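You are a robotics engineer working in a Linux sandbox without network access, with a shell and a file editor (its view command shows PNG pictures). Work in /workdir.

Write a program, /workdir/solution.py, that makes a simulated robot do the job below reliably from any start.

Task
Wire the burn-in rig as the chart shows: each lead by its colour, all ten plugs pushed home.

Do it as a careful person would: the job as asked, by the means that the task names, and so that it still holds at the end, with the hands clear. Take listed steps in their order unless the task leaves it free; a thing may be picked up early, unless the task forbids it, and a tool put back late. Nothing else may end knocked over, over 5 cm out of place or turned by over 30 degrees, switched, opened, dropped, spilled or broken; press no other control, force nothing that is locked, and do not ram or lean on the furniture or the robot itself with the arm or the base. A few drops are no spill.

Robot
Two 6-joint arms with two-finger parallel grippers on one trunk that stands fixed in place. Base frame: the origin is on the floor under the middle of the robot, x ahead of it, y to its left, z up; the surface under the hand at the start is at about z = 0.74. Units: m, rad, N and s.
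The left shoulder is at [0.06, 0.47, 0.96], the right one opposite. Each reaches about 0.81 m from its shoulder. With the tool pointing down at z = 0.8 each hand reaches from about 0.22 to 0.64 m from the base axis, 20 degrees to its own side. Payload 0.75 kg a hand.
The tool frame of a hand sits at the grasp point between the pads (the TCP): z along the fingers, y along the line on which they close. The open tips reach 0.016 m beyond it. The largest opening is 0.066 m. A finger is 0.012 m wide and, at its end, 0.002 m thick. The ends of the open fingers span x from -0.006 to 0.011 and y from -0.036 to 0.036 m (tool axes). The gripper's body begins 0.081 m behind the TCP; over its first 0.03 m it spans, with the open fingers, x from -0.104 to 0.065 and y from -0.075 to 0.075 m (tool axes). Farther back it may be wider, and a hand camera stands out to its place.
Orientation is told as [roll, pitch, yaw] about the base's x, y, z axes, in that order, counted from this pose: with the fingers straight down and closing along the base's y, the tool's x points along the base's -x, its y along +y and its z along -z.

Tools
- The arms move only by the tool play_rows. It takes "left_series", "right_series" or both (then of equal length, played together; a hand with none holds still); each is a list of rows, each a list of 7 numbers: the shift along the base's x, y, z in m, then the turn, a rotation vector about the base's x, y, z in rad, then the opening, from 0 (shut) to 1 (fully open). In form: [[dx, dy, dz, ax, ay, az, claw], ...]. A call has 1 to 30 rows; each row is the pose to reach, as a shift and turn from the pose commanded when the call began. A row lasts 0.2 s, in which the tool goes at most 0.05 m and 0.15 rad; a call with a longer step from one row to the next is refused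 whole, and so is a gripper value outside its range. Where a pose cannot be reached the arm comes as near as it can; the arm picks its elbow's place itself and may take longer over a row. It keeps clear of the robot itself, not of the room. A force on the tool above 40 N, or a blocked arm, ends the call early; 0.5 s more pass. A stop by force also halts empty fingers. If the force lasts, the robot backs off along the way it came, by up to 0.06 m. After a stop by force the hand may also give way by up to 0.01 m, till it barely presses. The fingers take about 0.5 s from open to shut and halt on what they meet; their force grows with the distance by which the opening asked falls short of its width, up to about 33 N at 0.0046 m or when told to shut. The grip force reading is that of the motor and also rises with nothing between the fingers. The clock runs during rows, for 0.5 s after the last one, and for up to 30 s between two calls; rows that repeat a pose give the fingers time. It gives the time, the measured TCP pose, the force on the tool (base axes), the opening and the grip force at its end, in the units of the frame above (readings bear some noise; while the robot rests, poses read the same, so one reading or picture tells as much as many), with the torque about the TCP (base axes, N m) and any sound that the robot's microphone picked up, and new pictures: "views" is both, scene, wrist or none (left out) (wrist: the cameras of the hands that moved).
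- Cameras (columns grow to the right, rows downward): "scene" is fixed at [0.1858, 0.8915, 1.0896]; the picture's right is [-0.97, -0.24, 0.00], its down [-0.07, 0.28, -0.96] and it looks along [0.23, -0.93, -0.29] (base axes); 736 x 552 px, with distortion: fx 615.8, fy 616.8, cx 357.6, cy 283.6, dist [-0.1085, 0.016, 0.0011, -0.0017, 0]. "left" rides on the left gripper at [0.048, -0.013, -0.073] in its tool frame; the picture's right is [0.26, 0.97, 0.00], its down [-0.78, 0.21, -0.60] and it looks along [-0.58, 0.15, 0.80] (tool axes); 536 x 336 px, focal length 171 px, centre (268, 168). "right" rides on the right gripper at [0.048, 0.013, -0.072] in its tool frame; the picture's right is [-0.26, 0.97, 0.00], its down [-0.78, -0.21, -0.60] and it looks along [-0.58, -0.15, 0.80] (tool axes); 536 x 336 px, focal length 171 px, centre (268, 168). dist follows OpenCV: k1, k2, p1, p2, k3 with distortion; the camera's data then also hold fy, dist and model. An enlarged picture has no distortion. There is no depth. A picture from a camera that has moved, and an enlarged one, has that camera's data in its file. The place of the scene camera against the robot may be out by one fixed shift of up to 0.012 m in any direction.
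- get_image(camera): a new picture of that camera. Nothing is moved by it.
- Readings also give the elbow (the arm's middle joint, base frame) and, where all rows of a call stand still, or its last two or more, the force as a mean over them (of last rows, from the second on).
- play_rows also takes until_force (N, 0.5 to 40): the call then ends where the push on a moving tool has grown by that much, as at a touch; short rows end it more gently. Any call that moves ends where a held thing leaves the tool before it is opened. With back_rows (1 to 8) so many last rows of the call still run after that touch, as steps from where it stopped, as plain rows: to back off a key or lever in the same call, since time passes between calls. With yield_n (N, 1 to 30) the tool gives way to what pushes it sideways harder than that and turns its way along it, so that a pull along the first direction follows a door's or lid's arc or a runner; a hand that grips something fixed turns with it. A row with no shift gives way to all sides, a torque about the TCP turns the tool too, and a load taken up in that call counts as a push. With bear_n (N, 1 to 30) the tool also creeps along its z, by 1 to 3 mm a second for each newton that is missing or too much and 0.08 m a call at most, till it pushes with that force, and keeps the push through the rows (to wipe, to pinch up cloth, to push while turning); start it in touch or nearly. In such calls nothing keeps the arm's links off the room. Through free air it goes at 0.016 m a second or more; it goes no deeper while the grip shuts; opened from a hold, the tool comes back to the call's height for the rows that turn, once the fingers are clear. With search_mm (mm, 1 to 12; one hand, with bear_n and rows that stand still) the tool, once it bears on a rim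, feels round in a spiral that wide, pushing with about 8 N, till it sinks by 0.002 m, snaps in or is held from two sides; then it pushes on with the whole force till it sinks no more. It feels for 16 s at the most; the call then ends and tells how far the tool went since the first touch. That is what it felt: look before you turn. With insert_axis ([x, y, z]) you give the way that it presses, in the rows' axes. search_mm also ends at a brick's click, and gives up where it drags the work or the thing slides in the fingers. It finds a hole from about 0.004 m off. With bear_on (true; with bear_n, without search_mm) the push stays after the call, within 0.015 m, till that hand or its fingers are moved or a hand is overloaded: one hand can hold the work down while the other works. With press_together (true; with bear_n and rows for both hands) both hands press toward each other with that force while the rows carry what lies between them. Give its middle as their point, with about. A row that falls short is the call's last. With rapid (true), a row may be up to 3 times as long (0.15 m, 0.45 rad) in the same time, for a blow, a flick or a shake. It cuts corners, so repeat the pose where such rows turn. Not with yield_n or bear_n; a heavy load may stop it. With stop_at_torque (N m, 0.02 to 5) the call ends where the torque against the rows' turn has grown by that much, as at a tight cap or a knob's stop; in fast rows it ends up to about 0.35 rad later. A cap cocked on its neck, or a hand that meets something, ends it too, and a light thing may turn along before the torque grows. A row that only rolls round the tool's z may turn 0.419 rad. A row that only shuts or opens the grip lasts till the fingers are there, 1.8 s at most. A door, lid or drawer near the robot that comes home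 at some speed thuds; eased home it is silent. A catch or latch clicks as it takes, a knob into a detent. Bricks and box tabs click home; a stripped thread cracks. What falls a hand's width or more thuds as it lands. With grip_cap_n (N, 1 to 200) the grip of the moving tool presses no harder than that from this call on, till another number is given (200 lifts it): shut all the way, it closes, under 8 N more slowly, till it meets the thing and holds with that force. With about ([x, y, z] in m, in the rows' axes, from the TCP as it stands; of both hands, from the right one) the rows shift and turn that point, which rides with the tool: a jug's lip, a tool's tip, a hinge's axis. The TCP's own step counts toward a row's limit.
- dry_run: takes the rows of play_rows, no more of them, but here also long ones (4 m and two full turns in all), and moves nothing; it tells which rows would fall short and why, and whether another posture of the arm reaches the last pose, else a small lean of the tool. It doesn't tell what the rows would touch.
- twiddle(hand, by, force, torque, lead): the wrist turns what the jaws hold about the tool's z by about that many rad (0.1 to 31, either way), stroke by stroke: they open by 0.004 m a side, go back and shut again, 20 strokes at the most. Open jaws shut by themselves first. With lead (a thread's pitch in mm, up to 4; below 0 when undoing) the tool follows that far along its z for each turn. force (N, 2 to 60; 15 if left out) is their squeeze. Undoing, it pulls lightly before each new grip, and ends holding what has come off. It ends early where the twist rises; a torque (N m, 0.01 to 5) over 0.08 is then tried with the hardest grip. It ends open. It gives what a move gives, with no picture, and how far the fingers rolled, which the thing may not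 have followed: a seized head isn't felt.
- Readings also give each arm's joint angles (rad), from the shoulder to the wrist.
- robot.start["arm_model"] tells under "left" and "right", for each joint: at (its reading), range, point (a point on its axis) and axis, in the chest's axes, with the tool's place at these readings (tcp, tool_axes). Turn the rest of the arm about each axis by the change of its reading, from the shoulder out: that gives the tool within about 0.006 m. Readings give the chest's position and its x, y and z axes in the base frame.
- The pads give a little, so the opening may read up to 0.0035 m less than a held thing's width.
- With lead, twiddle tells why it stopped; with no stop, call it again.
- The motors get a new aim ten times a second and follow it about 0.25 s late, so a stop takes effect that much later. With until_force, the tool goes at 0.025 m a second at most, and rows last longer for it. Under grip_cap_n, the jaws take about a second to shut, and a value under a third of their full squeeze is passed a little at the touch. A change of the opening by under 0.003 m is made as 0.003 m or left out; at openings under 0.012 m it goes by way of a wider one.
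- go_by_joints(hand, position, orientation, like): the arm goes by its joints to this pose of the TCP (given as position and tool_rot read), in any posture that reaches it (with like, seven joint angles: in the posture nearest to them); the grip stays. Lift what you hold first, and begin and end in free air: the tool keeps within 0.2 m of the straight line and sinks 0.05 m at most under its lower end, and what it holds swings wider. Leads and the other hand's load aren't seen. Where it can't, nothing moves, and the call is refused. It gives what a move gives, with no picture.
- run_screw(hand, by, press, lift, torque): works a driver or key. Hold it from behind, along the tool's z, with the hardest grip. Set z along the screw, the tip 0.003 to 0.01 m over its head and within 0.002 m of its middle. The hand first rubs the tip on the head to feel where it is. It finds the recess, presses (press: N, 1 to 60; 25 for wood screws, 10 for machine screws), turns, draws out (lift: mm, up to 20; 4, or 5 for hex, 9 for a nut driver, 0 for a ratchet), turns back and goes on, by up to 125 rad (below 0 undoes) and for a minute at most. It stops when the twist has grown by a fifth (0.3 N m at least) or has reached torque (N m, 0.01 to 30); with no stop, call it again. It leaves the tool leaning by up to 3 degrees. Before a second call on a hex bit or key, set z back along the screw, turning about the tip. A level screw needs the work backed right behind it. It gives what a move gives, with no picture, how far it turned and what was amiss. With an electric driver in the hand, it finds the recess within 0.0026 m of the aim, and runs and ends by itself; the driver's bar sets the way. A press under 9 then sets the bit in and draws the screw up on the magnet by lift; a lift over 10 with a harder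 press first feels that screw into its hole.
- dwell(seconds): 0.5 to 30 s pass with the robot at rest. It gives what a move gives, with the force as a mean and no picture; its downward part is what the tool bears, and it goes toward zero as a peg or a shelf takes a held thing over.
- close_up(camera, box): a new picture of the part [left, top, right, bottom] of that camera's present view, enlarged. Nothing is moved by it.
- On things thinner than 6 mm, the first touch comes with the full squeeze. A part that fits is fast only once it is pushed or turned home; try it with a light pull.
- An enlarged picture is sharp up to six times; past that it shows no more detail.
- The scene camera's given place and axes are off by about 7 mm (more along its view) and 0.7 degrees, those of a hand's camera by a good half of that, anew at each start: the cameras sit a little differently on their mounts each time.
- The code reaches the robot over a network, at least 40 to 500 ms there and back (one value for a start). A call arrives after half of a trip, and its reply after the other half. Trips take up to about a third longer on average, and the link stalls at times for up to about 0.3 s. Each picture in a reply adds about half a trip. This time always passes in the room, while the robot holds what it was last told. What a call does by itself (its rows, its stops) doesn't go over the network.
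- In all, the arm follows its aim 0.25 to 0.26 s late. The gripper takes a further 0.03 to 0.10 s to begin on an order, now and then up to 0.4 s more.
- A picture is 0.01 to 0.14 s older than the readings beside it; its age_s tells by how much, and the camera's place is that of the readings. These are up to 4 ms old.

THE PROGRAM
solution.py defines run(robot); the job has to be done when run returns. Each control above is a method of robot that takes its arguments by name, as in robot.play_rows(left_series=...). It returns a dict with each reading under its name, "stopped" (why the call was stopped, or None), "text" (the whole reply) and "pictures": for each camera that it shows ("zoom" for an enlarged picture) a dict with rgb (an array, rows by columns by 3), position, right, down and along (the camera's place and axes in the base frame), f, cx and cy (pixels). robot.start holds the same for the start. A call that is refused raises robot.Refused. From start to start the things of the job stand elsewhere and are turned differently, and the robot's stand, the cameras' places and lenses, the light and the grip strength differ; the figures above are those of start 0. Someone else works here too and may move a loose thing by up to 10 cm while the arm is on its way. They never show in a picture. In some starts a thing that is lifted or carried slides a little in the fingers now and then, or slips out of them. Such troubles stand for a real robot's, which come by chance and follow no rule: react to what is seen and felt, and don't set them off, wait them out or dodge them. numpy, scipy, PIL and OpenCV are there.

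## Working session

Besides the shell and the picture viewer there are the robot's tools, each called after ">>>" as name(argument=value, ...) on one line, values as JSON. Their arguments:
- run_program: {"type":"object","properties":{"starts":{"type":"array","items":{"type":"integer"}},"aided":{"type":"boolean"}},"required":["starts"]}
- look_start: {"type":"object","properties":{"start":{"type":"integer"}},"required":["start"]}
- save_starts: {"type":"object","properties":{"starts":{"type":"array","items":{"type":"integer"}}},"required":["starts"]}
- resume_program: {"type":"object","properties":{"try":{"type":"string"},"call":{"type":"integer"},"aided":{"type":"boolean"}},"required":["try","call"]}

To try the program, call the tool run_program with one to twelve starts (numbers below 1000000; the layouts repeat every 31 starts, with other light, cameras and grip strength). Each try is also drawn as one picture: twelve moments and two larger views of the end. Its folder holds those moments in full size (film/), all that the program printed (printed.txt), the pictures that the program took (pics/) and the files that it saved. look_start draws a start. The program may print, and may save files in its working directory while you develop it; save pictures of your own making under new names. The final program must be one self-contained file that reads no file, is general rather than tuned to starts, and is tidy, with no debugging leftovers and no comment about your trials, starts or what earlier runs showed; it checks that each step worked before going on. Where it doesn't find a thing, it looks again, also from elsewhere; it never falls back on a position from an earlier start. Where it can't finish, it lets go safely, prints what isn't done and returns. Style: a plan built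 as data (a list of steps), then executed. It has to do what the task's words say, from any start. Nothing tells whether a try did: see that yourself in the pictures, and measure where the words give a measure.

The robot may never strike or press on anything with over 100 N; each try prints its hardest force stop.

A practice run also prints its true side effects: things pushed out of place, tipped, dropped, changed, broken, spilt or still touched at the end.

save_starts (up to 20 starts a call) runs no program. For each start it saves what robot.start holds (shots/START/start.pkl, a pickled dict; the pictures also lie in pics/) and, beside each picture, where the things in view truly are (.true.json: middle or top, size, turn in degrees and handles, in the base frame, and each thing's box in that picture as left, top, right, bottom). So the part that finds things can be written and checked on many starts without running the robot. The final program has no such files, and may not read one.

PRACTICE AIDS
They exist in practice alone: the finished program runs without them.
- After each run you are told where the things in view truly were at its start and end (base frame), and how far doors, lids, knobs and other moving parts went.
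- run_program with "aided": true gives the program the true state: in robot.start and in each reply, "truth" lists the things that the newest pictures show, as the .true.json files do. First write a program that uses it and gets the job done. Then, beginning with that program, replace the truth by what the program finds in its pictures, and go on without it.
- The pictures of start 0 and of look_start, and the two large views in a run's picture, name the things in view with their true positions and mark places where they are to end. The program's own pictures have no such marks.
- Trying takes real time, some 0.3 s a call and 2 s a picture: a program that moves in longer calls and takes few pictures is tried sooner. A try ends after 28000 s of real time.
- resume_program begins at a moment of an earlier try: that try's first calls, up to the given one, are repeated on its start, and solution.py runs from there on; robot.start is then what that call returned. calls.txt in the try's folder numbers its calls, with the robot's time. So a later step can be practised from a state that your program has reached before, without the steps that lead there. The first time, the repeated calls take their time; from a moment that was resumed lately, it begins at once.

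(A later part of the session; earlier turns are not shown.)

```bash
cd /workdir && cat src/c_arm.py src/d_hand.py src/e_plug.py
```

```text
from b_rig import *
# ---------------------------------------------------------------- arms

JOINTS = [0, 1, 3, 4, 5, 6]
FULL_GAP = 66 * MM
# What is unknown of an arm: six joint offsets, a shift of its readings, and the seat of its camera.
ARM_SPREAD = np.r_[0.025, 0.012, 0.012, 0.06, 0.04, 0.06, [1.5 * MM] * 3, [6 * MM] * 3, [0.008] * 3]
SIGHTING_NOISE = np.diag([(0.3 * MM) ** 2] * 3 + [0.002 ** 2] * 3)


def loosened(information, times=1):
    """The information that is left once the noise of a sighting is allowed for."""
    return np.linalg.solve(np.eye(6) + information @ SIGHTING_NOISE * times, information)


def twists(axes, points, pivot):
    """The steps about the pivot that unit turns about these lines make, as columns."""
    return np.c_[np.cross(axes, pivot - points), axes].T


class Arm:
    """One arm.  Its poses are the true ones in the rig's frame, unless they are called read or commanded."""

    def __init__(self, robot, side):
        self.robot, self.side, self.sign = robot, side, 1 if side == 'left' else -1
        model, chest = robot.start['arm_model'][side], pose(robot.start['chest position'])
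        self.axes = unit(np.array(model['axis'], float)[JOINTS])
        self.points = carry(chest, np.array(model['point'])[JOINTS])
        self.zero = np.array(model['at'])[JOINTS]
        self.limits = np.array(model['range'])[JOINTS]
        self.flange = chest @ pose(model['tcp'], Rotation.from_matrix(np.transpose(model['tool_axes'])).as_matrix())
        self.span = np.linalg.norm(self.points[[2, 4]] - self.points[[1, 2]], axis=1).sum()
        self.errors = np.zeros(len(ARM_SPREAD))
        self.base = np.eye(4)
        self.take(robot.start)
        self.command, self.opening = self.read, FULL_GAP
        self.lens = Picture(robot.start['pictures'][side])
        self.stated_seat = inverse(self.read) @ self.lens.stated
        self.table = np.full(3, 150.0)

    def take(self, reply):
        axes = Rotation.from_euler('xyz', reply[self.side + '_tool_rot']).as_matrix() @ tool_axes(0)
        self.read = pose(reply[self.side + '_position'], axes)
        self.joints = np.array(reply[self.side + '_joint angles'])[JOINTS]
        self.gap = reply[self.side + '_finger_gap']
        self.force = np.array(reply.get(self.side + '_mean force', reply[self.side + '_wrist_force']))
        self.reply = reply

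    def chain(self, joints):
        """The joints' axes, points on them, and the tool, in the base frame."""
        frame, axes, points = np.eye(4), [], []
        for axis, point, angle in zip(self.axes, self.points, joints - self.zero):
            axes.append(frame[:3, :3] @ axis)
            points.append(carry(frame, point))
            spin = turn(axis * angle)
            frame = frame @ pose(point - spin @ point, spin)
        return np.array(axes), np.array(points), frame @ self.flange

    def true_tool(self, joints, read):
        correction = self.chain(joints + self.errors[:6])[2] @ inverse(self.chain(joints)[2])
        return self.base @ shifted(correction @ read, self.errors[6:9])

    @property
    def tool(self):
        return self.true_tool(self.joints, self.read)

    @property
    def seat(self):
        return nudged(self.stated_seat, self.errors[9:])

    @property
    def camera(self):
        return self.tool @ self.seat

    def solve(self, goal, spare=0.0):
        """The joint angles that put the tool at a goal in the base frame, or None."""
        wrist = carry(goal @ inverse(self.flange), self.points[4]) - self.points[1]
        if np.linalg.norm(wrist) > self.span - spare:
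            return None
        bearing = heading_of(wrist)
        joints = self.zero.copy()
        joints[0] += (bearing - heading_of(self.points[4] - self.points[1])) * self.axes[0, 2]
        joints[5] = wrapped(heading_of(goal[:3, 1]) - math.pi / 2 - bearing) * self.sign
        for _ in range(30):
            axes, points, tool = self.chain(joints)
            miss = step_between(tool, goal)
            if abs(miss).max() < 2e-5:
                inside = (joints > self.limits[:, 0] + 0.1) & (joints < self.limits[:, 1] - 0.1)
                return joints if inside.all() else None
            slopes = twists(axes, points, tool[:3, 3])
            step = np.linalg.solve(slopes.T @ slopes + 1e-5 * np.eye(6), slopes.T @ miss)
            joints += step / max(1.0, abs(step).max() / 0.4)
        return None

    def joints_for(self, target, spare=0.0):
        """What the joints read when the tool truly is at the target, or None if it is out of reach."""
        joints = self.solve(shifted(inverse(self.base) @ target, -self.errors[6:9]), spare)
        return None if joints is None else joints - self.errors[:6]

    def play(self, commands, rest=1, **options):
        """Run through the commanded poses and stay at the last one for some rows; False if it was stopped."""
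        commands = list(commands) + commands[-1:] * rest
        for first in range(0, len(commands), 20):
            part = commands[first:first + 20]
            rows = [[*map(float, step_between(self.command, command)), self.opening / FULL_GAP] for command in part]
            self.take(self.robot.play_rows(**{self.side + '_series': rows}, **options))
            self.command = part[-1]
            if self.reply['stopped']:
                self.command = self.read
                return False
        return True

    def line(self, start, end, pace):
        step = step_between(start, end)
        count = max(1, math.ceil(np.linalg.norm(step[:3]) / pace), math.ceil(np.linalg.norm(step[3:]) / 0.13))
        return [nudged(start, step * (row + 1) / count) for row in range(count)]

    def within_reach(self, target):
        """The joint angles for the target, drawn toward the shoulder as far as need be, or None."""
        inward = unit(carry(self.base, self.points[1]) - target[:3, 3]) * [1, 1, 0]
        tries = (self.joints_for(shifted(target, inward * draw)) for draw in np.arange(0, 0.1, 0.01))
        return next((joints for joints in tries if joints is not None), None)

    def travel(self, *targets, pace=0.04):
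        """Go through the targets on straight lines, turning the way that the joints allow."""
        self.command = nudged(self.command, 0.3 * step_between(self.command, self.read))
        commands, start = [self.command], self.joints
        for target in targets:
            end = self.within_reach(target)
            if end is None:
                return False
            origin, goal = commands[-1][:3, 3], self.chain(end)[2][:3, 3]
            count = 1 + int(abs(end - start).max() / 1.5)
            for part in np.arange(1, count + 1) / count:
                axes = self.chain(start + (end - start) * part)[2][:3, :3]
                commands += self.line(commands[-1], pose(origin + (goal - origin) * part, axes), pace)
            start = end
        return self.play(commands[1:], rest=2)

    def shift(self, step, pace=0.02, **options):
        """Move the commanded pose by a step in the rig's frame."""
        change = (np.reshape(step, (2, 3)) @ self.base[:3, :3]).ravel()
        return self.play(self.line(self.command, nudged(self.command, change), pace), **options)

    def settle(self, target, within=1.0 * MM, tries=4):
        """Correct the command until the soft joints have brought the tool to the target."""
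        for _ in range(tries):
            miss = step_between(self.tool, target)
            if np.linalg.norm(miss[:3]) < within and np.linalg.norm(miss[3:]) < within / 0.06:
                return True
            if not self.shift(0.85 * miss):
                return False
        return False

    def grip(self, gap):
        self.opening = gap
        return self.play([self.command], rest=4)

    def look(self):
        reply = self.robot.get_image(camera=self.side)
        return Picture(reply['pictures'][self.side])

    def zoom(self, points):
        """An enlarged picture of the part of the wide one that holds the points."""
        lens = self.lens
        pixels = np.clip(lens.pixels(carry(inverse(self.camera), points)), 0, lens.size)
        low, high = pixels.min(0) - 4, pixels.max(0) + 4
        half = lens.size / 2 * np.clip(((high - low) / lens.size).max(), 1 / 6, 1)
        middle = np.clip((low + high) / 2, half, lens.size - half)
        reply = self.robot.close_up(camera=self.side, box=[*map(float, middle - half), *map(float, middle + half)])
        return Picture(reply['pictures']['zoom'])


class Calibration:
    """Where the rig stands and how each arm misreads itself, fitted to all sightings of the rig's print."""

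    def __init__(self, arms):
        self.arms, self.sightings = arms, []
        self.values = np.zeros(4 + len(arms) * len(ARM_SPREAD))
        self.prior = np.diag(np.r_[1, 1, 3 * MM, 1, np.tile(ARM_SPREAD, len(arms))] ** -2.0)
        self.pull = np.zeros(len(self.values))
        self.covariance = np.linalg.inv(self.prior)
        self.spread_out()

    def columns(self, arm):
        return 4 + len(ARM_SPREAD) * self.arms.index(arm) + np.arange(len(ARM_SPREAD))

    def spread_out(self):
        for arm in self.arms:
            arm.base = inverse(pose(self.values[:3] + TABLE * Z, turn(self.values[3] * Z)))
            arm.errors = self.values[self.columns(arm)]

    def place_rig(self, rig):
        self.values[:4] = [*rig[:2, 3], 0, heading_of(rig[:3, 0])]
        self.spread_out()

    def predict(self, arm, joints, read, pivot):
        """The camera's pose, and how it moves about the pivot with each unknown."""
        tool = arm.true_tool(joints, read)
        camera, spin = tool @ arm.seat, arm.base[:3, :3]
        axes, points, _ = arm.chain(joints + arm.errors[:6])
        slopes = np.zeros((6, len(self.values)))
        slopes[:3, :3], slopes[:, 3:4] = -spin, twists(-Z[None], np.zeros(3), pivot)
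        slopes[:, self.columns(arm)] = np.c_[
            twists(axes @ spin.T, carry(arm.base, points), pivot), np.r_[spin, np.zeros((3, 3))],
            np.r_[tool[:3, :3], np.zeros((3, 3))], twists(tool[:3, :3].T, camera[:3, 3], pivot)]
        return camera, slopes

    def doubt(self, arm, pivot):
        slopes = self.predict(arm, arm.joints, arm.read, pivot)[1]
        return slopes @ self.covariance @ slopes.T + SIGHTING_NOISE

    def add_sighting(self, arm, camera, information, pivot):
        self.sightings.append((arm, arm.joints, arm.read, camera, loosened(information), pivot))
        self.refit()

    def add_seat(self, arm, seat, information):
        columns = self.columns(arm)[9:]
        self.prior[np.ix_(columns, columns)] += information
        self.pull[columns] += information @ step_between(arm.stated_seat, seat)
        self.refit()

    def refit(self):
        for _ in range(3):
            normal, push = self.prior.copy(), self.pull - self.prior @ self.values
            for arm, joints, read, seen, information, pivot in self.sightings:
                camera, slopes = self.predict(arm, joints, read, pivot)
                miss = step_between(camera, seen, pivot)
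                weight = information / (1 + miss @ information @ miss / 30)
                normal += slopes.T @ weight @ slopes
                push += slopes.T @ weight @ miss
            self.covariance = np.linalg.inv(normal)
            self.values += self.covariance @ push
            self.spread_out()
from c_arm import *
# ---------------------------------------------------------------- the fingers in the picture

# A finger's outline as its camera sees it: forward edge, tip, rear edge.  Tool axes, y outward from the pad, mm.
FINGER_OUTLINE = np.array([[-23.5, 6.3, -45], [-0.7, -0.2, 16], [9.2, 0.25, 17.4], [17.8, 23.2, -30]])


def finger_edges(gap):
    """Points on both fingers' outlines, their directions, and a point inside the finger for each."""
    points, tangents, cores = [], [], []
    for side in (1, -1):
        corners = (FINGER_OUTLINE * MM + gap / 2 * Y) * [1, side, 1]
        for start, end, count in zip(corners, corners[1:], (24, 6, 24)):
            points.append(start + (end - start) * np.linspace(0.1, 0.9, count)[:, None])
            tangents += [unit(end - start)] * count
            cores += [corners.mean(0)] * count
    return np.concatenate(points), np.array(tangents), np.array(cores)


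def finger_lines(picture, seat, gap):
    points, tangents, cores = finger_edges(gap)
    pixels, ahead, inside = (picture.pixels(carry(inverse(seat), p)) for p in (points, points + MM * tangents, cores))
    normals = unit(ahead - pixels)[:, ::-1] * [1, -1]
    return points, pixels, normals * np.sign((normals * (pixels - inside)).sum(1))[:, None]


def measure_fingers(views, seat, reach):
    for picture, gap in views:
        points, pixels, normals = finger_lines(picture, seat, gap)
        offsets, found = nearest_edges(picture.grey, pixels, normals, max(1.5, reach * picture.focal / 0.08), 25)
        found &= picture.shows(carry(inverse(seat), points), 3)
        yield picture, points[found], normals[found], offsets[found], np.full(found.sum(), 0.3)


def find_seat(views, stated):
    """Where the camera truly sits on the tool, from pictures of the fingers against the table."""
    shifts = np.mgrid[-14:15:2, -14:15:2, -14:15:2].reshape(3, -1).T * MM
    score = np.zeros(len(shifts))
    for picture, gap in views:
        points, _, normals = finger_lines(picture, stated, gap)
        pixels = picture.pixels(carry(inverse(stated), points - shifts[:, None]))
        smooth = cv2.GaussianBlur(picture.grey, (0, 0), 1.5)
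        score += np.clip(sample(smooth, pixels + 3 * normals) - sample(smooth, pixels - 3 * normals), 0, 80).sum(1)
    seat = shifted(stated, shifts[np.argmax(score)])
    return fit_camera(seat, seat[:3, 3], np.diag(ARM_SPREAD[9:] ** -2.0),
                      lambda camera, reach: measure_fingers(views, camera, reach), np.array([2.5, 1.5, 1, 0.7]) * MM)


def finger_bounds(height):
    """A finger's cross-section so far above its tip: front and rear x, and inner and outer y from its pad."""
    return -0.7 * MM - 0.375 * height, 9.2 * MM + 0.2 * height, 0.1 * height, 2 * MM + 0.46 * height


def past_fingers(seat, gap, local):
    """Which of the far points, given in the camera's axes, can be seen past the fingers."""
    x, y, z = carry(seat, unit(local)[:, None] * np.arange(30, 115, 4)[:, None] * MM).T
    height, margin = 16.5 * MM - z, 2.5 * MM
    front, rear, inner, outer = finger_bounds(height)
    y = abs(y) - gap / 2
    return ~((height > -margin) & (x > front - margin) & (x < rear + margin)
             & (y > inner - margin) & (y < outer + margin)).any(0)
from d_hand import *
# ---------------------------------------------------------------- plugs

# How much of each colour there is in a pixel, once the table has been made grey.
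TINTS = {'red': (1, -1, 0), 'yellow': (0, 1, -1), 'green': (-1, 1, 0), 'blue': (-1, 0, 1), 'white': (-1, 0, 1)}
PLUG_HEIGHT = 6 * MM
BODY_LENGTH = 28 * MM


def lathed(*rings):
    angles = np.linspace(0, 2 * math.pi, 16, endpoint=False)
    return np.concatenate([np.c_[np.full(16, x), r * np.cos(angles), r * np.sin(angles)] for x, r in rings]) * MM


def rounded(back, front, half_width, half_height, radius):
    ball = unit(np.mgrid[0:3, 0:3, 0:3].reshape(3, -1).T[1:].astype(float)) * radius
    corner = ball + np.array([(front - back) / 2, half_width, half_height]) - radius
    signs = np.mgrid[-1:2:2, -1:2:2, -1:2:2].reshape(3, -1).T
    return ((corner * signs[:, None]).reshape(-1, 3) + (front + back) / 2 * X) * MM


class Shape:
    """A plug's convex parts.  Its frame lies where the nose leaves the body, with x along the nose."""

    def __init__(self, body, sleeve, nose):
        self.body, self.sleeve, self.nose = body, sleeve, nose
        self.half_width, self.nose_length = body[:, 1].max(), nose[:, 0].max()


FLAT = Shape(rounded(-27.6, 0, 9.8, 5.8, 1.9), lathed((-27.6, 4.3), (-38.5, 2.85)), rounded(-1, 8.5, 7, 2.25, 0.3))
ROUND = Shape(lathed((0, 5.9), (-27, 5.9)), lathed((-27, 5.0), (-38.5, 2.5)), lathed((-1, 2.5), (9, 2.5), (10, 1.0)))


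def shape_of(colour):
    return ROUND if colour == 'white' else FLAT


def inside(polygon, pixels, margin):
    polygon = np.asarray(polygon, np.float32)
    return np.array([cv2.pointPolygonTest(polygon, (float(u), float(v)), True) > -margin for u, v in pixels], bool)


def plug_lines(picture, camera, shape):
    """Points on the outline of the plug's coloured parts, their pixels, and normals that point inward."""
    parts, hulls = [shape.body, shape.sleeve], []
    for part in parts:
        pixels = picture.pixels(carry(inverse(camera), part))
        order = cv2.convexHull(pixels.astype(np.float32), returnPoints=False).ravel()
        hulls.append((part[order], pixels[order]))
    points, normals = [], []
    for (corners, pixels), (_, other) in zip(hulls, hulls[::-1]):
        sides, spans = np.roll(corners, -1, 0) - corners, np.roll(pixels, -1, 0) - pixels
        lengths = np.linalg.norm(sides, axis=1)
        ends = np.cumsum(lengths)
        marks = np.arange(0.5 * MM, ends[-1], 0.8 * MM)
        side = np.searchsorted(ends, marks)
        found = corners[side] + sides[side] * (1 - (ends[side] - marks) / lengths[side])[:, None]
        inward = unit(spans[side])[:, ::-1] * [-1, 1]
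        cord = (found[:, 0] < shape.sleeve[:, 0].min() + 0.3 * MM)
        kept = ~cord & ~inside(other, picture.pixels(carry(inverse(camera), found)), 1.5)
        points.append(found[kept])
        normals.append(inward[kept])
    points = np.concatenate(points)
    return points, picture.pixels(carry(inverse(camera), points)), np.concatenate(normals)


def behind_fingers(picture, seat, gap, local):
    """Which of the points, given in the camera's axes, the fingers hide."""
    hidden, in_tool = np.zeros(len(local), bool), carry(seat, local)
    for side in (1, -1):
        corners = (FINGER_OUTLINE * MM + gap / 2 * Y) * [1, side, 1]
        beyond_pad = [side * p[..., 1] - gap / 2 - 0.106 * (16 * MM - p[..., 2]) for p in (in_tool, seat[:3, 3])]
        covered = inside(picture.pixels(carry(inverse(seat), corners)), picture.pixels(local), 0.004 * picture.focal)
        hidden |= covered & ((beyond_pad[0] > 0.3 * MM) | (beyond_pad[1] > 0))
    return hidden


def fit_plug(picture, tint, shape, camera, doubt, hidden):
    """The camera's pose in the plug's frame, the information in it, and the share of the outline that agrees.

    The doubt is taken about the middle of the plug's body.
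    """
    pivot, image = -BODY_LENGTH / 2 * X, cv2.GaussianBlur(picture.rgb @ np.float32(tint), (0, 0), 0.8)
    scale = picture.focal / np.linalg.norm(camera[:3, 3] - pivot)

    def outline(camera):
        points, pixels, normals = plug_lines(picture, camera, shape)
        local = carry(inverse(camera), points)
        kept = picture.shows(local, 3) & ~hidden(local)
        return points[kept], pixels[kept], normals[kept]

    points, _, normals = outline(camera)
    if len(points) < 25:
        return camera, np.zeros((6, 6)), 0.0
    full = max(12.0, 0.4 * np.percentile(image, 99.7))

    def agreement(pixels, blur, normals=normals):
        smooth = cv2.GaussianBlur(image, (0, 0), blur)
        rise = sample(smooth, pixels + 2 * blur * normals) - sample(smooth, pixels - 2 * blur * normals)
        return np.clip(rise / full, -1, 1).mean(1)

    def measure(camera, reach):
        points, pixels, normals = outline(camera)
        if len(points):
            offsets, found = nearest_edges(image, pixels, normals, max(1.5, reach * scale), 0.12 * full)
            yield picture, points[found], normals[found], offsets[found], np.full(found.sum(), 0.5)

    guess = likely_poses(picture, camera, pivot, doubt, points, max(0.8, 0.8 * MM * scale), agreement, 1)[0]
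    camera, information, agreeing = fit_camera(camera, pivot, np.linalg.inv(doubt), measure,
                                               np.array([3, 2, 1.3, 0.8, 0.5, 0.4]) * MM, guess)
    return camera, information, agreeing / max(25, len(outline(camera)[0]))
```

```bash
cd /workdir && cat src/f_find.py src/g_plan.py
```

```text
from e_plug import *
# ---------------------------------------------------------------- finding plugs and cords

# The part of the table that is searched, in the rig's frame: x and y of its far left corner, rows and columns.
MAP_CORNER, MAP_SIZE = np.array([0.16, 0.72, 0]), (560, 1360)


def cells(points):
    """Columns and rows of the table's map, which has one cell to the millimetre."""
    return (MAP_CORNER - np.asarray(points))[..., [1, 0]] / MM


def on_map(picture, camera, height):
    return flattened(picture, camera, MAP_CORNER + height * Z, -MM * Y, -MM * X, MAP_SIZE[::-1])


def table_colour(picture, camera):
    """The bare table's colour in a picture, or None if it shows too little of it."""
    points = np.mgrid[-0.26:-0.01:40j, -0.6:0.7:200j, 0:1].reshape(3, -1).T
    local = carry(inverse(camera), points)
    pixels = picture.pixels(local[picture.shows(local)])
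    if len(pixels) < 20:
        return None
    colours = sample(picture.rgb, pixels[None])[0]
    red, green, blue = colours.T
    beige = colours[(red > 1.02 * blue) & (green > blue) & (red < 1.6 * blue) & (green > 50)]
    return np.median(beige, 0) if len(beige) >= 10 else None


def colour_maps(image):
    """For each lead's colour, how surely a pixel has it; the image is scaled so that the table reads 1."""
    red, green, blue = cv2.split(image / (image.sum(2, keepdims=True) + np.float32(0.25)))
    maps = {'red': (red - np.maximum(green, blue) - 0.06) / 0.1,
            'yellow': np.minimum(np.minimum(red, green) - blue - 0.06, 0.22 - red + green) / 0.1,
            'green': np.minimum((green - red - 0.06) / 0.08, (green - blue) / 0.04),
            'blue': (blue - np.maximum(red, green) - 0.09) / 0.08,
            'white': np.minimum((image[..., 2] - image[..., 0] - 0.04) / 0.12, (image[..., 0] - 0.6) / 0.25)}
    return {colour: np.clip(value, 0, 1) for colour, value in maps.items()}


def stencil(shape):
    """Points, in mm from the body's middle, where a plug has its colour (body, cord) and where it has not."""
    half = shape.half_width / MM

    def grid(xs, ys):
        return np.array([(x, y) for x in xs for y in ys], float)

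    along = np.linspace(-11, 11, 6)
    return (grid(along, np.linspace(2.5 - half, half - 2.5, 4)), grid(np.linspace(-17, -29, 5), [0]),
            np.r_[grid(along, [-half - 4, half + 4]), grid([-24, -28], [-7, 7])],
            grid([19, 21], [-5, 0, 5]) if shape is FLAT else np.r_[grid([19, 22], [-5.5, 5.5]), grid([28, 31], [0])])


def plug_spots(strength, seen, shape):
    """Where a colour's map looks like a plug from above: score, column and row of its body, and heading."""
    smooth = cv2.GaussianBlur(strength, (0, 0), 0.6 * shape.half_width / MM)
    peaks = np.argwhere((smooth > 0.55) & (smooth >= cv2.dilate(smooth, np.ones((9, 9)))))[:, ::-1]
    headings = np.radians(np.arange(0, 360, 6))
    ahead = -np.c_[np.sin(headings), np.cos(headings)]
    axes = np.stack([ahead, ahead[:, ::-1] * [1, -1]], 1)
    shifts = np.mgrid[-10:11:2, -2:3:2].reshape(2, -1).T
    spots = []
    for peak in peaks[np.argsort(-smooth[peaks[:, 1], peaks[:, 0]])][:40]:
        middles = peak + shifts @ axes
        body, cord, flanks, front = (
            sample(strength, (middles[:, :, None] + (points @ axes)[:, None]).reshape(-1, len(points), 2)).mean(1)
            for points in stencil(shape))
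        score = 0.5 * body + 0.2 * cord + 0.3 * np.minimum(body, cord) - 0.8 * flanks - 0.4 * front
        best = np.argmax(score)
        middle, way = middles.reshape(-1, 2)[best], best // len(shifts)
        if score[best] > 0.6 and sample(seen.astype(np.uint8), [middle + np.outer([-30, 30], ahead[way])]).all():
            spots.append((score[best], middle, headings[way]))
    kept = []
    for spot in sorted(spots, key=lambda spot: -spot[0]):
        if all(np.linalg.norm(spot[1] - other[1]) > 15 for other in kept):
            kept.append(spot)
    return kept[:4]


def over_rig(points, margin=0.0):
    return (points[..., 0] > -margin) & (abs(points[..., 1] - np.mean(RIG_ENDS)) < np.ptp(RIG_ENDS) / 2 + margin)


def map_points(height):
    rows, columns = np.indices(MAP_SIZE, np.float32) * np.float32(MM)
    return np.stack([MAP_CORNER[0] - rows, MAP_CORNER[1] - columns, np.full(MAP_SIZE, height)], -1)


UNDER_RIG = over_rig(map_points(0), -1 * MM)


class Plug:
    def __init__(self, colour, frame, share):
        self.colour, self.shape, self.frame, self.share = colour, shape_of(colour), frame, share
        self.middle = carry(frame, -BODY_LENGTH / 2 * X)
        self.level = pose(frame[:3, 3], turn(heading_of(frame[:3, 0]) * Z))


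def fit_lying_plug(picture, camera, table, hidden, colour, guess, slack):
    """The plug that lies about at the guessed frame; the slack is how far off its height and tilt may be."""
    shape = shape_of(colour)
    doubt = np.diag(np.r_[3 * MM, 3 * MM, slack * MM, 0.03 * slack if shape is FLAT else 0.001, 0.02 * slack, 0.1] ** 2)
    seen_from, _, share = fit_plug(picture, np.array(TINTS[colour]) * 150 / table, shape, inverse(guess) @ camera,
                                   doubt, hidden)
    return Plug(colour, camera @ inverse(seen_from), share)


def find_plugs(picture, camera, table, hidden, colours, level=0.0, slack=0.5):
    """The plugs that lie on the table, or at the level of the boxes' tops on these; the colours' maps; their extent."""
    image, seen = on_map(picture, camera, level + PLUG_HEIGHT)
    allowed = UNDER_RIG if level else ~UNDER_RIG
    maps, plugs = {colour: strength * allowed for colour, strength in colour_maps(image / table).items()}, []
    for colour in colours:
        for score, (column, row), heading in plug_spots(maps[colour], seen, shape_of(colour)):
            axes = turn(heading * Z)
            middle = MAP_CORNER + [-row * MM, -column * MM, level + PLUG_HEIGHT]
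            plug = fit_lying_plug(picture, camera, table, hidden, colour,
                                  pose(middle + axes[:, 0] * BODY_LENGTH / 2, axes), slack)
            trace('spot', colour, score, plug.share, plug.frame[:3, 3] / MM, math.degrees(heading))  # DEV
            plug.share = (plug.share + score) / 2
            if plug.share > 0.78:
                plugs.append(plug)
    return plugs, maps, seen
from f_find import *
# ---------------------------------------------------------------- choosing grips and places

TOE, HEEL = FINGER_OUTLINE[1:3] * [MM, 0, MM]
STAND_FRONT, STAND_TOP = 0.18, 0.84
SEATED = np.array([-2.0, 0, 1.0]) * MM


def seated_frame(socket):
    return pose(socket_place(socket) + SEATED)


def corners(low, high, counts=(2, 2, 2)):
    return np.stack(np.meshgrid(*map(np.linspace, low, high, counts)), -1).reshape(-1, 3)


def hand_points(arm, gap):
    """Points on the fingers, the gripper's body and the camera, in the tool's frame."""
    heights = np.array([0, 8, 16, 26, 36, 46, 58, 72]) * MM
    front, rear, _, outer = finger_bounds(heights)
    fingers = [np.c_[x, side * (gap / 2 + outer), 16.5 * MM - heights]
               for x in (front, (front + rear) / 2, rear) for side in (1, -1)]
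    return np.concatenate([*fingers, corners([-0.104, -0.075, -0.14], [0.065, 0.075, -0.081], (5, 5, 2)),
                           arm.seat[:3, 3] + corners([-0.015] * 3, [0.015] * 3)])


def clearance(arm, tool, gap, sockets):
    """How far the hand is from the boxes, the plugs in these sockets, and the robot's own stand."""
    points = carry(tool, hand_points(arm, gap))
    boxes = [([0, RIG_ENDS[0], -1], [0.2, RIG_ENDS[1], RIG_TOP + 2 * MM])]
    boxes += [(socket_place(name) - [0.045, 0.01, 0.006], socket_place(name) + [0, 0.01, 0.007]) for name in sockets]
    distances = [np.maximum(low - points, points - high).max(1) for low, high in boxes]
    x, y, z = carry(inverse(arm.base), points).T
    distances.append(np.maximum(x - STAND_FRONT, z - STAND_TOP))
    distances.append(np.maximum(np.hypot(x - arm.points[1, 0], abs(y) - abs(arm.points[1, 1])) - 0.11, z - 1.0))
    return np.min(distances)


def at_ease(arm, tool):
    """Whether the arm reaches the pose with room to spare and without a straight wrist."""
    joints = arm.joints_for(tool, spare=0.01)
    return joints is not None and joints[4] > 0.2 and abs(joints[3]) < 1.6


class Grip:
    """A way to take a lying plug: the tool's pose in the plug's frame with the finger tips on the table."""

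    def __init__(self, arm, width, margin, back, lean, flip, roll, direct, cost):
        axes = turn(roll * X) @ tool_axes(flip, lean)
        toe, heel = axes @ TOE, axes @ HEEL
        self.arm, self.width, self.opening, self.back, self.direct, self.cost = arm, width, width + margin, back, direct, cost
        self.kind = (arm.side, back, flip, direct)
        self.info = (arm.side, 'direct' if direct else 'relay', back / MM, lean, flip, roll, margin / MM)  # DEV
        rise = (self.opening / 2 + 2 * MM) * abs(math.sin(roll)) - min(toe[2], heel[2])
        self.frame = pose([-back, 0, rise - PLUG_HEIGHT] - (toe + heel) / 2 * [1, 1, 0], axes)


def grips(arms, shape, relays=True):
    """Grips that can put the plug in straight away, and those that can only move it to a better place."""
    body = 2 * shape.half_width
    for arm, (margin, tight) in itertools.product(arms, ((12 * MM, 0), (7 * MM, 1.5))):
        for back, lean in itertools.product((14 * MM, 11 * MM, 19 * MM), (0.45, 0.55, 0.35, 0.62, 0.27)):
            yield Grip(arm, body, margin, back, lean, 0, 0, True, tight + 8 * abs(lean - 0.44) + 300 * abs(back - 14 * MM))
        for flip, lean in itertools.product((0, math.pi) * relays, (0.0, 0.2, 0.4)):
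            cost = 8 + tight + flip / 4 + lean
            for back, roll in itertools.product((14 * MM, 7 * MM, 21 * MM), (0, 0.11, -0.11, 0.22, -0.22)):
                yield Grip(arm, body, margin, back, lean, flip, roll, False, cost + 10 * abs(roll) + 100 * abs(back - 14 * MM))
            for back, roll in itertools.product((38 * MM, 50 * MM), (0, 0.25, -0.25, 0.43, -0.43)):
                yield Grip(arm, 6 * MM, margin, back, lean, flip, roll, False, cost + 3 * abs(roll) + 110 * back)


def covered(clutter, frame, low, high):
    """How many square millimetres of an oblong in the frame hold something."""
    points = np.mgrid[low[0]:high[0]:MM, low[1]:high[1]:MM, 0:1].reshape(3, -1).T
    return float(sample(clutter, cells(carry(frame, points))[None]).sum())


def crowding(clutter, frame, grip):
    """How much of other leads lies where the fingers come down and close, from 0 to 1."""
    half = grip.opening / 2 + 3 * MM
    return min(1.0, covered(clutter, frame, (-grip.back - 7 * MM, -half), (-grip.back + 7 * MM, half)) / 30)


def can_insert(arm, frame, gap, socket, taken):
    """Whether a hand whose pose in the plug's frame is this one can push it into the socket."""
    tool = seated_frame(socket) @ frame
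    return (clearance(arm, tool, gap, taken) > 1 * MM
            and at_ease(arm, shifted(tool, 5 * MM * X)) and at_ease(arm, shifted(tool, -45 * MM * X)))


def best_grip(choices, frame, socket, clutter, taken, failed=()):
    """The cheapest of the grips that the arm can make on a plug at this frame, and its cost; or None."""
    rated = []
    for grip in choices:
        room = clearance(grip.arm, frame @ grip.frame, grip.opening, taken)
        if room > -1 * MM:
            rated.append((grip.cost + 12 * crowding(clutter, frame, grip) + 1500 * max(0, 5 * MM - room)
                          + 5 * failed.count(grip.kind), grip))
    for cost, grip in sorted(rated, key=lambda pair: pair[0]):
        if at_ease(grip.arm, frame @ grip.frame) and (
                not grip.direct or can_insert(grip.arm, grip.frame, grip.width + 9 * MM, socket, taken)):
            return grip, cost
    return None, math.inf


def best_place(arms, plug, grip, socket, clutter, taken, anchor, tether):
    """A clear place where the plug can be laid with this grip and from which it can go into the socket, or None.

    It lies no farther than the tether from the anchor, the lead's other end.
    """
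    direct = [choice for choice in grips(arms, plug.shape, relays=False) if choice.cost < 1.6
              and can_insert(choice.arm, choice.frame, choice.width + 9 * MM, socket, taken)]
    crowd = cv2.blur(clutter, (31, 31)) + cv2.blur(clutter, (61, 61))
    heading, rated = heading_of(plug.frame[:3, 0]), []
    for middle in np.mgrid[-0.24:-0.06:0.012, -0.45:0.55:0.015, PLUG_HEIGHT:1].reshape(3, -1).T:
        cost = 60 * float(sample(crowd, cells(middle)[None, None])[0, 0]) + 12 * np.linalg.norm(middle - plug.middle)
        cost += 100 * max(0, np.linalg.norm(middle - anchor) - tether) + 4 * abs(middle[1] - socket_place(socket)[1])
        cost += 30 * (np.linalg.norm(middle - plug.middle) < 0.03)
        rated += [(cost + 1.5 * abs(wrapped(way - heading)), middle, way) for way in np.radians([0, 45, -45, 90, -90])]
    for cost, middle, way in sorted(rated, key=lambda entry: entry[0])[:2500]:
        axes = turn(way * Z)
        frame = pose(middle + axes[:, 0] * BODY_LENGTH / 2, axes)
        if (at_ease(grip.arm, frame @ grip.frame)
                and clearance(grip.arm, frame @ grip.frame, grip.opening, taken) > 10 * MM
                and any(all(at_ease(choice.arm, frame @ slip @ choice.frame)
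                            and clearance(choice.arm, frame @ slip @ choice.frame, choice.opening, taken) > 8 * MM
                            for slip in (pose(axes=turn(0.25 * Z)), pose(axes=turn(-0.25 * Z))))
                        for choice in direct)):
            return frame
    return None


def wiring_order(chart, plugs):
    """The (colour, socket, plug's place) to work through, so that no plug gets buried and no lead dragged."""
    jobs = []
    for colour, sockets in chart.items():
        sockets = sorted(sockets, key=SOCKETS.get)
        places = sorted((plug.middle for plug in plugs if plug.colour == colour), key=lambda place: place[1])
        if len(places) < 2:
            nearest = min(sockets, key=lambda name: min([abs(socket_place(name)[1] - p[1]) for p in places], default=0))
            places = [places[0] if places and name == nearest else None for name in sockets]
        jobs += [(colour, socket, place) for socket, place in zip(sockets, places)]

    def cost(job):
        colour, socket, place = job
        if place is None:
            return 1000
        mouth, others = socket_place(socket), [other for other in jobs if other is not job and other[2] is not None]
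        buried = sum(p[0] > -0.11 and abs(p[1] - mouth[1]) < 0.055 for _, _, p in others)
        drag = sum(max(0, np.linalg.norm(mouth - p) - np.linalg.norm(place - p)) for c, _, p in others if c == colour)
        return 10 * buried + 100 * drag - 20 * place[0]

    order = []
    while jobs:
        order.append(jobs.pop(int(np.argmin([cost(job) for job in jobs]))))
    return order
```

```bash
cd /workdir && cat src/h_job.py src/z_run.py tools/rec.py tools/build.py tools/pic.py
```

```text
from g_plan import *
# ---------------------------------------------------------------- the job

CLEAR_HEIGHT = 0.14
CARRY_HEIGHT = 0.085
PLUG_BOX = corners([-0.05, -0.022, -0.012], [0.02, 0.022, 0.012])


def viewpoint(arm, target, distance, heading, lean):
    """The tool's pose for which the target lies amid the part of the picture that the fingers leave clear."""
    axes = tool_axes(heading, lean)
    return pose(target - axes @ (arm.seat[:3, 3] + distance * unit(np.array([-0.16, 0, 1]))), axes)


def raised(frame, height):
    return shifted(frame, max(0, height - frame[2, 3]) * Z)


def slide(shift):
    return np.r_[shift, 0, 0, 0]


class Job:
    def __init__(self, robot):
        self.arms = [Arm(robot, side) for side in ('left', 'right')]
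        self.calibration = Calibration(self.arms)
        self.busy = None
        self.chart, self.seated, self.plugs = {}, {}, []
        self.cords = {colour: np.zeros(MAP_SIZE, np.float32) for colour in TINTS}
        self.fresh = np.zeros(MAP_SIZE, bool)

    # ------------------------------------------------------------ moving about

    def park(self, arm):
        arm.travel(raised(arm.tool, CLEAR_HEIGHT) if arm is self.busy else arm.tool,
                   arm.base @ pose([0.3, 0.45 * arm.sign, 1.0], tool_axes(0)))
        self.busy = None if arm is self.busy else self.busy
        return True

    def go(self, arm, target, height=CLEAR_HEIGHT, pace=0.04):
        """Rise, go across and come down to the target, once the other arm is out of the way."""
        if self.busy not in (None, arm):
            self.park(self.busy)
        self.busy, start = arm, arm.tool
        while height < 0.2:
            step = step_between(raised(start, height), raised(target, height))
            if all(clearance(arm, nudged(raised(start, height), part * step), arm.gap, ()) > 5 * MM
                   for part in np.linspace(0, 1, 12)):
                break
            height += 0.015
        return arm.travel(raised(start, height), raised(target, height), target, pace=pace)

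    def lower(self, arm, target):
        """Come down to the target or to a touch; how far above the target the tool then is."""
        arm.settle(shifted(target, 17 * MM * Z), 0.8 * MM, 6)
        for _ in range(5):
            miss = step_between(arm.tool, target)
            if miss[2] > -1 * MM:
                break
            if not arm.shift(miss * [0.6, 0.6, 1, 0.6, 0.6, 0.6] - slide(1.5 * MM * Z), 5 * MM, rest=0, until_force=4):
                break
        return arm.tool[2, 3] - target[2, 3]

    # ------------------------------------------------------------ knowing where the hands are

    def sight(self, arm, pictures):
        """Correct the calibration by the rig's print in these pictures."""
        pivot = arm.tool[:3, 3]
        unhidden = past_fingers(arm.seat, arm.gap, carry(inverse(arm.camera), RIG_EDGES[0]))
        camera, information, share = sight_rig(pictures, arm.camera, pivot, self.calibration.doubt(arm, pivot), unhidden)
        trace('sight', share, step_between(arm.camera, camera, pivot) / MM)  # DEV
        if share > 0.55:
            self.calibration.add_sighting(arm, camera, information, pivot)
        return share > 0.55

    def find_camera(self, arm):
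        """Measure how the camera sits on the hand, from the fingers in its picture."""
        for y in (0.25, 0.35, 0.15):
            self.go(arm, arm.base @ pose([0.33, y * arm.sign, 0.86], tool_axes(1.3 * arm.sign, -0.1)), 0)
            views = []
            for gap in (20 * MM, FULL_GAP):
                arm.grip(gap)
                views.append((arm.look(), arm.gap))
            seat, information, agreeing = find_seat(views, arm.stated_seat)
            trace('seat', agreeing, step_between(arm.stated_seat, seat) / MM)  # DEV
            if agreeing > 100:
                self.calibration.add_seat(arm, seat, loosened(information, 2))
                return True
        return False

    def find_rig(self, arm):
        """Find the rig by the source's label, then sight its print from several sides."""
        pivot, doubt = np.array([0.03, 0, RIG_TOP]), np.diag(np.array([0.004, 0.004, 0.008, 0.035, 0.035, 0.025]) ** 2)
        for y, distance, lean in ((0.02, 0.3, 0.5), (0.1, 0.34, 0.4), (-0.06, 0.36, 0.55)):
            self.go(arm, arm.base @ viewpoint(arm, np.array([0.52, y * arm.sign, 0.8]), distance, 0, lean), 0)
            wide, in_base = arm.look(), inverse(arm.base) @ arm.camera
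            rig, _ = search_rig(wide, in_base)
            pictures = [wide, arm.zoom(carry(arm.base @ rig, corners([0, -0.11, 0.03], [0.11, 0.11, RIG_TOP])))]
            camera, share = inverse(rig) @ in_base, 0.0
            for _ in range(3):
                unhidden = past_fingers(arm.seat, arm.gap, carry(inverse(camera), RIG_EDGES[0]))
                camera, information, share = sight_rig(pictures, camera, pivot, doubt, unhidden)
            trace('lock', share)  # DEV
            if share > 0.75:
                break
        else:
            return False
        if not self.calibration.sightings:
            self.calibration.place_rig(rig)
        self.calibration.add_sighting(arm, camera, loosened(information, 25), pivot)
        sighted = 0
        for y, distance, heading, lean in ((0.03, 0.17, -0.3, 0.6), (0.25, 0.16, 0.1, 0.5), (0.2, 0.2, 0.9, 0.3)):
            self.go(arm, viewpoint(arm, np.array([0, y * arm.sign, 0.045]), distance, heading * arm.sign, lean), 0)
            sighted += self.sight(arm, [arm.look()])
        return sighted >= 2

    # ------------------------------------------------------------ looking for plugs

    def hidden(self, arm, picture):
        return lambda local: behind_fingers(picture, arm.seat, arm.gap, local)

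    def lying_plugs(self, arm, picture, colours, level=0.0, slack=0.5):
        table, camera = table_colour(picture, arm.camera), arm.camera
        arm.table = arm.table if table is None else table
        plugs, maps, seen = find_plugs(picture, camera, arm.table, self.hidden(arm, picture), colours, level, slack)

        def is_seated(plug):
            ray = unit(plug.middle - camera[:3, 3])
            return any(np.linalg.norm(np.cross(socket_place(socket) - BODY_LENGTH / 2 * X - camera[:3, 3], ray)) < 0.012
                       for socket, colour in self.seated.items() if colour == plug.colour)

        return [plug for plug in plugs if not is_seated(plug)], maps, seen

    def look_down(self, y, x=0.355, on_boxes=False):
        """Look at a strip of the table from above, and note the plugs and cords in it."""
        target = np.array([x, np.clip(carry(inverse(self.arms[0].base), y * Y)[1], -0.55, 0.55), TABLE])
        arm = self.busy if self.busy and abs(target[1]) < 0.06 else self.arms[int(target[1] < 0)]
        arm.opening = FULL_GAP
        self.go(arm, arm.base @ viewpoint(arm, target, 0.42, 1.57 * arm.sign, -0.16))
        picture = arm.zoom(carry(arm.base, target + np.outer([-0.2, 0.2], X) + 0.08 * on_boxes * X))
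        self.sight(arm, [picture])
        plugs, maps, seen = self.lying_plugs(arm, picture, list(TINTS))
        for colour, strength in maps.items():
            self.cords[colour][seen] = strength[seen] > 0.6
        self.fresh |= seen
        if on_boxes:
            plugs += self.lying_plugs(arm, picture, list(TINTS), RIG_TOP)[0]
        for plug in plugs:
            self.plugs = [known for known in self.plugs if known.colour != plug.colour
                          or np.linalg.norm(known.middle - plug.middle) > 0.03] + [plug]
        return plugs

    def sweep(self, ys, enough, **options):
        for y in ys:
            if enough():
                break
            self.look_down(y, **options)

    def survey(self, arm):
        """Look over the arm's half of the table."""
        middle = carry(arm.base, [0.355, 0, TABLE])[1]
        self.sweep(middle + arm.sign * np.array([0.05, 0.18, 0.31, 0.44]), lambda: False)
        return True

    def find(self, colour, count):
        """Search the whole table, and then the boxes' tops, until so many free plugs of the colour are known."""
        def enough():
            return sum(plug.colour == colour for plug in self.plugs) >= count

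        side = self.busy.sign if self.busy else 1
        self.sweep(side * np.arange(0.55, -0.56, -0.11), enough, x=0.39, on_boxes=True)
        self.sweep(side * np.arange(-0.5, 0.51, 0.125), enough, x=0.3)
        return enough()

    def complete_survey(self):
        return all([self.find(colour, 2) for colour in self.chart])

    def locate(self, colour, place):
        """The free plug of this colour that lies nearest the place where it was last seen, or None."""
        self.plugs = [plug for plug in self.plugs if plug.colour != colour]
        if place is not None:
            for shift in (0, 0.1, -0.1):
                self.look_down(place[1] + shift, on_boxes=place[2] > 0.04)
                near = [plug for plug in self.plugs if plug.colour == colour and np.linalg.norm(plug.middle - place) < 0.15]
                if near:
                    return min(near, key=lambda plug: np.linalg.norm(plug.middle - place))
        self.find(colour, 2 - list(self.seated.values()).count(colour))
        return min((plug for plug in self.plugs if plug.colour == colour), default=None,
                   key=lambda plug: 0 if place is None else np.linalg.norm(plug.middle - place))

    def clutter(self, colour):
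        return np.max([cord for other, cord in self.cords.items() if other != colour], 0)

    def measure_plug(self, arm, picture, colour, guess, doubt):
        """The plug's frame near the guessed one, and the share of its outline that agrees."""
        camera, _, share = fit_plug(picture, np.array(TINTS[colour]) * 150 / arm.table, shape_of(colour),
                                    inverse(guess) @ arm.camera, np.diag(np.square(doubt)), self.hidden(arm, picture))
        return arm.camera @ inverse(camera), share

    def measure_held(self, arm, colour, held):
        """How the plug sits in the fingers, as its frame in the tool's, or None if it isn't made out."""
        guess = arm.tool @ held
        picture = arm.zoom(carry(guess, PLUG_BOX))
        doubt = [2 * MM, 0.7 * MM, 2 * MM, 0.05 if shape_of(colour) is FLAT else 0.001, 0.1, 0.05]
        best = None, 0.0
        for pitch, along, up in sorted(itertools.product((0, 0.25, -0.25, 0.5, -0.5), (0, 6, -6), (0, 5, -5)),
                                       key=lambda slip: np.abs(slip) @ [24, 1, 1.2]):
            slipped = guess @ nudged(np.eye(4), np.r_[along * MM, 0, up * MM, 0, pitch, 0], -BODY_LENGTH / 2 * X)
            best = max(best, self.measure_plug(arm, picture, colour, slipped, doubt), key=lambda fit: fit[1])
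            if best[1] > 0.8:
                break
        trace('held', best[1], best[0] is not None and step_between(np.eye(4), inverse(guess) @ best[0]) / MM)  # DEV
        return inverse(arm.tool) @ best[0] if best[1] > 0.55 else None

    def is_home(self, arm, colour, socket):
        """Whether the picture shows the plug right in its socket."""
        home = seated_frame(socket)
        picture = arm.zoom(carry(home, PLUG_BOX))
        frame, share = self.measure_plug(arm, picture, colour, home, [3 * MM, 1 * MM, 0.7 * MM, 0.02, 0.04, 0.04])
        trace('home?', socket, share, step_between(home, frame) / MM)  # DEV
        return share > 0.5 and np.linalg.norm(frame[:3, 3] - home[:3, 3]) < 3 * MM

    # ------------------------------------------------------------ handling plugs

    def holds(self, arm, width):
        return 0.55 * width - 1 * MM < arm.gap < width + 1 * MM

    def let_go(self, arm, opening):
        arm.grip(opening)
        arm.shift(slide(0.03 * unit(Z - arm.tool[:3, 2] * [0.5, 0.5, 0])))
        self.fresh[:] = False

    def pick(self, plug, grip):
        """Take the plug from where it lies; its frame in the tool's, or None."""
        arm = grip.arm
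        arm.opening = FULL_GAP
        if not self.go(arm, shifted(plug.level @ grip.frame, 0.075 * Z)):
            return None
        picture = arm.zoom(carry(plug.level, PLUG_BOX * [1.5, 2, 1]))
        found = self.lying_plugs(arm, picture, [plug.colour], RIG_TOP * (plug.middle[2] > 0.04), 2.0)[0]
        found = [seen for seen in found if np.linalg.norm(seen.middle - plug.middle) < 12 * MM
                 and seen.frame[:3, 0] @ plug.frame[:3, 0] > 0.95]
        if not found:
            trace('not there')  # DEV
            return None
        plug, arm.opening = found[0], grip.opening
        floor = RIG_TOP + 3 * MM if plug.middle[2] > 0.04 else -3 * MM
        target = shifted(plug.level, (floor + PLUG_HEIGHT - plug.level[2, 3]) * Z) @ grip.frame
        arm.travel(shifted(target, 0.06 * Z), shifted(target, 0.022 * Z), pace=0.02)
        above = self.lower(arm, target)
        trace('lowered', step_between(target, arm.tool) / MM)  # DEV
        if above < 9 * MM:
            held = inverse(arm.tool) @ plug.frame
            arm.grip(0)
            trace('gripped', arm.gap / MM)  # DEV
            if self.holds(arm, grip.width):
                nose = unit(held[:3, 0] * [1, 0, 1])
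                side = Y * np.sign(held[1, 1])
                return pose(held[:3, 3] * [1, 0, 1], np.c_[nose, side, np.cross(nose, side)])
        self.let_go(arm, grip.opening)
        return None

    def lay_down(self, grip, frame):
        """Lay the held plug on the table at this frame."""
        arm, target = grip.arm, shifted(frame @ grip.frame, 1 * MM * Z)
        self.go(arm, shifted(target, 0.022 * Z), CARRY_HEIGHT, 0.02)
        trace('laying', arm.gap / MM)  # DEV
        self.lower(arm, target)
        self.let_go(arm, grip.opening)

    def press(self, arm, force):
        """Feel the plug into the socket and push; whether it snapped home."""
        arm.play([arm.command], rest=2, bear_n=force, search_mm=4, insert_axis=[*map(float, arm.base[0, :3])])
        trace('press', arm.reply['stopped'], arm.reply.get('heard'), arm.force, arm.gap / MM)  # DEV
        return 'snap' in str(arm.reply.get('heard'))

    def insert(self, grip, colour, socket, held):
        """Carry the held plug to the socket and push it home; whether it snapped in."""
        arm, home = grip.arm, seated_frame(socket)

        def before(distance, height=0.0):
            return shifted(home @ inverse(held), [-distance, 0, height])

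        self.go(arm, before(0.05, 0.015), CARRY_HEIGHT, 0.025)
        for _ in range(4):
            for distance in (0.035, 0.02):
                self.sight(arm, [arm.look()])
                held = self.measure_held(arm, colour, held) if self.holds(arm, grip.width) else None
                if held is None or not can_insert(arm, inverse(held), grip.width + 6 * MM, socket, self.seated):
                    return False
                arm.settle(before(distance), 1.5 * MM)
            held = self.measure_held(arm, colour, held) if self.holds(arm, grip.width) else None
            if held is None:
                return False
            nose = shape_of(colour).nose_length
            for distance in nose + np.array([7, 4.5, 2.5, 2]) * MM:
                arm.shift(0.9 * step_between(arm.tool, before(distance)))
            trace('before', step_between(home, arm.tool @ held) / MM)  # DEV
            if self.press(arm, 20):
                return True
            trace('no snap', step_between(home, arm.tool @ held) / MM)  # DEV
            if (arm.tool @ held)[0, 3] > home[0, 3] - nose + 4 * MM and self.press(arm, 30):
                return True
            arm.shift(slide(-0.025 * X), 0.01)
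        return False

    def place_for(self, plug, grip, socket):
        """Where to lay a plug that can't go straight into its socket, chosen on a fresh picture."""
        ends = [socket_place(name) for name, colour in self.seated.items() if colour == plug.colour]
        ends += [other.middle for other in self.plugs if other.colour == plug.colour and other is not plug]
        anchor = ends[0] if ends else plug.middle
        tether = max(0.3, np.linalg.norm(plug.middle - anchor), np.linalg.norm(socket_place(socket) - anchor) + 0.06)
        for _ in range(3):
            frame = best_place(self.arms, plug, grip, socket, self.clutter(plug.colour), self.seated, anchor, tether)
            if frame is None or sample(self.fresh.astype(np.uint8), cells(carry(frame, PLUG_BOX))[None]).all():
                break
            self.look_down(frame[1, 3])
        return frame

    def plug_in(self, colour, socket, place):
        failed = []
        for _ in range(10):
            trace('TRY', colour, socket)  # DEV
            plug = self.locate(colour, place)
            if plug is None:
                return False
            place = plug.middle
            grip, cost = best_grip(grips(self.arms, plug.shape), plug.level, socket, self.clutter(colour), self.seated, failed)
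            if grip is None:
                return False
            spot = None if grip.direct else self.place_for(plug, grip, socket)
            trace('GRIP', plug.frame[:3, 3] / MM, math.degrees(heading_of(plug.frame[:3, 0])), grip.info, cost, spot is not None and (spot[:3, 3] / MM, math.degrees(heading_of(spot[:3, 0]))))  # DEV
            held = self.pick(plug, grip) if grip.direct or spot is not None else None
            if held is None:
                failed.append(grip.kind)
                continue
            arm = grip.arm
            if grip.direct and self.insert(grip, colour, socket, held):
                self.let_go(arm, grip.width + 8 * MM)
                arm.opening = FULL_GAP
                arm.travel(shifted(arm.tool, [-0.02, 0, 0.04]))
                self.is_home(arm, colour, socket)
                self.seated[socket] = colour
                trace('SEATED', socket)  # DEV
                return True
            if grip.direct:
                trace('INSERT FAILED', arm.gap / MM)  # DEV
                arm.shift(slide(-0.03 * X))
                spot = pose(socket_place(socket) * Y + [-0.08, 0, PLUG_HEIGHT])
            self.lay_down(grip, spot)
            place, failed = spot[:3, 3], []
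        return False
from h_job import *
def run(robot):
    robot = Recorder(robot)
    try: body(robot)
    finally: robot.save()

def body(robot):
    job = Job(robot)
    job.chart = {'red': ('SOURCE 3', 'DOCK A'), 'yellow': ('SOURCE 1', 'DOCK B'), 'green': ('SOURCE 4', 'DOCK C'), 'blue': ('SOURCE 2', 'DOCK D'), 'white': ('SOURCE DC', 'POWER DC')}
    robot.job = job
    for arm in job.arms: job.park(arm)
    for arm in job.arms:
        print(job.find_camera(arm), job.find_rig(arm), job.survey(arm), end=' ')
    print(job.complete_survey(), len(job.plugs))
    for colour, socket, place in wiring_order(job.chart, job.plugs):
        if not job.plug_in(colour, socket, place): print('FAILED', colour, socket)
    for arm in job.arms: job.park(arm)
    print('seated', len(job.seated))
import pickle
np.set_printoptions(precision=1, suppress=True, linewidth=250)
class Recorder:
    def __init__(s, robot):
        global trace
        s.robot, s.log, s.Refused, s.lines, s.job, s.time, s.pics = robot, [], robot.Refused, [], None, 0, 0
        s.start = robot.start; s.keep('start', {}, robot.start); trace = s.note
    def keep(s, name, kw, o):
        o = dict(o); s.time = o.get('time', s.time)
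        if o.get('pictures'):
            o['pictures'] = {k: dict(v, rgb=cv2.imencode('.png', np.asarray(v['rgb']), [cv2.IMWRITE_PNG_COMPRESSION, 1])[1]) for k, v in o['pictures'].items()}
            if s.job and 'camera' in kw and kw['camera'] != 'scene':
                a = s.job.arms[kw['camera'] == 'right']; o['state'] = dict(camera=a.camera, seat=a.seat, tool=a.tool, gap=a.gap, table=a.table, base=a.base)
        s.log.append((name, kw, o))
        if o.get('pictures'): s.pics = len(s.log) - 1
        if o.get('stopped') and 'search_mm' not in kw and not ('until_force' in kw and 'as was asked;' in o['stopped']): s.note('STOP', o['stopped'])
        if o.get('heard') and 'search_mm' not in kw: s.note('HEARD', o['heard'])
        if 'out of reach' in o.get('text', ''): s.note('REACH', [l for l in o['text'].split('\n') if 'out of reach' in l])
    def note(s, *a):
        def f(v):
            if isinstance(v, (float, np.floating)): return '%.2f' % v
            if isinstance(v, (tuple, list)): return '(' + ' '.join(map(f, v)) + ')'
            return ' '.join(str(v).split())
        s.lines.append('%4.0f #%d ' % (s.time, s.pics) + ' '.join(map(f, a)))
    def __getattr__(s, name):
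        def call(**kw):
            o = getattr(s.robot, name)(**kw); s.keep(name, kw, o); return o
        return call
    def save(s):
        pickle.dump(s.log, open('log.pkl', 'wb')); open('trace.txt', 'w').write('\n'.join(s.lines) + '\n')
import sys,re,glob
# usage: build.py out file...
out=sys.argv[1]; parts=[]
for f in sys.argv[2:]:
    t=open(f).read(); t=re.sub(r'^from [a-z]_\w+ import \*\n','',t,flags=re.M); parts.append(t.strip('\n'))
open(out,'w').write('\n\n\n'.join(parts)+'\n')
# usage: pic.py run:start idx idx ...   (pictures upright, with their log numbers)
from rd import *
L=load(sys.argv[1],False); ims=[]
for i in map(int,sys.argv[2:]):
    for v in L[i][2]['pictures'].values():
        im=up(cv2.imdecode(v['rgb'],1)[...,::-1].copy()); im=cv2.resize(im,(536,336)); cv2.putText(im,str(i),(4,20),0,0.7,(0,0,255),2); ims.append(im)
n=min(3,len(ims)); ims+=[np.zeros_like(ims[0])]*(-len(ims)%n)
cv2.imwrite('/workdir/v/t.png',np.vstack([np.hstack(ims[i:i+n]) for i in range(0,len(ims),n)]))
```

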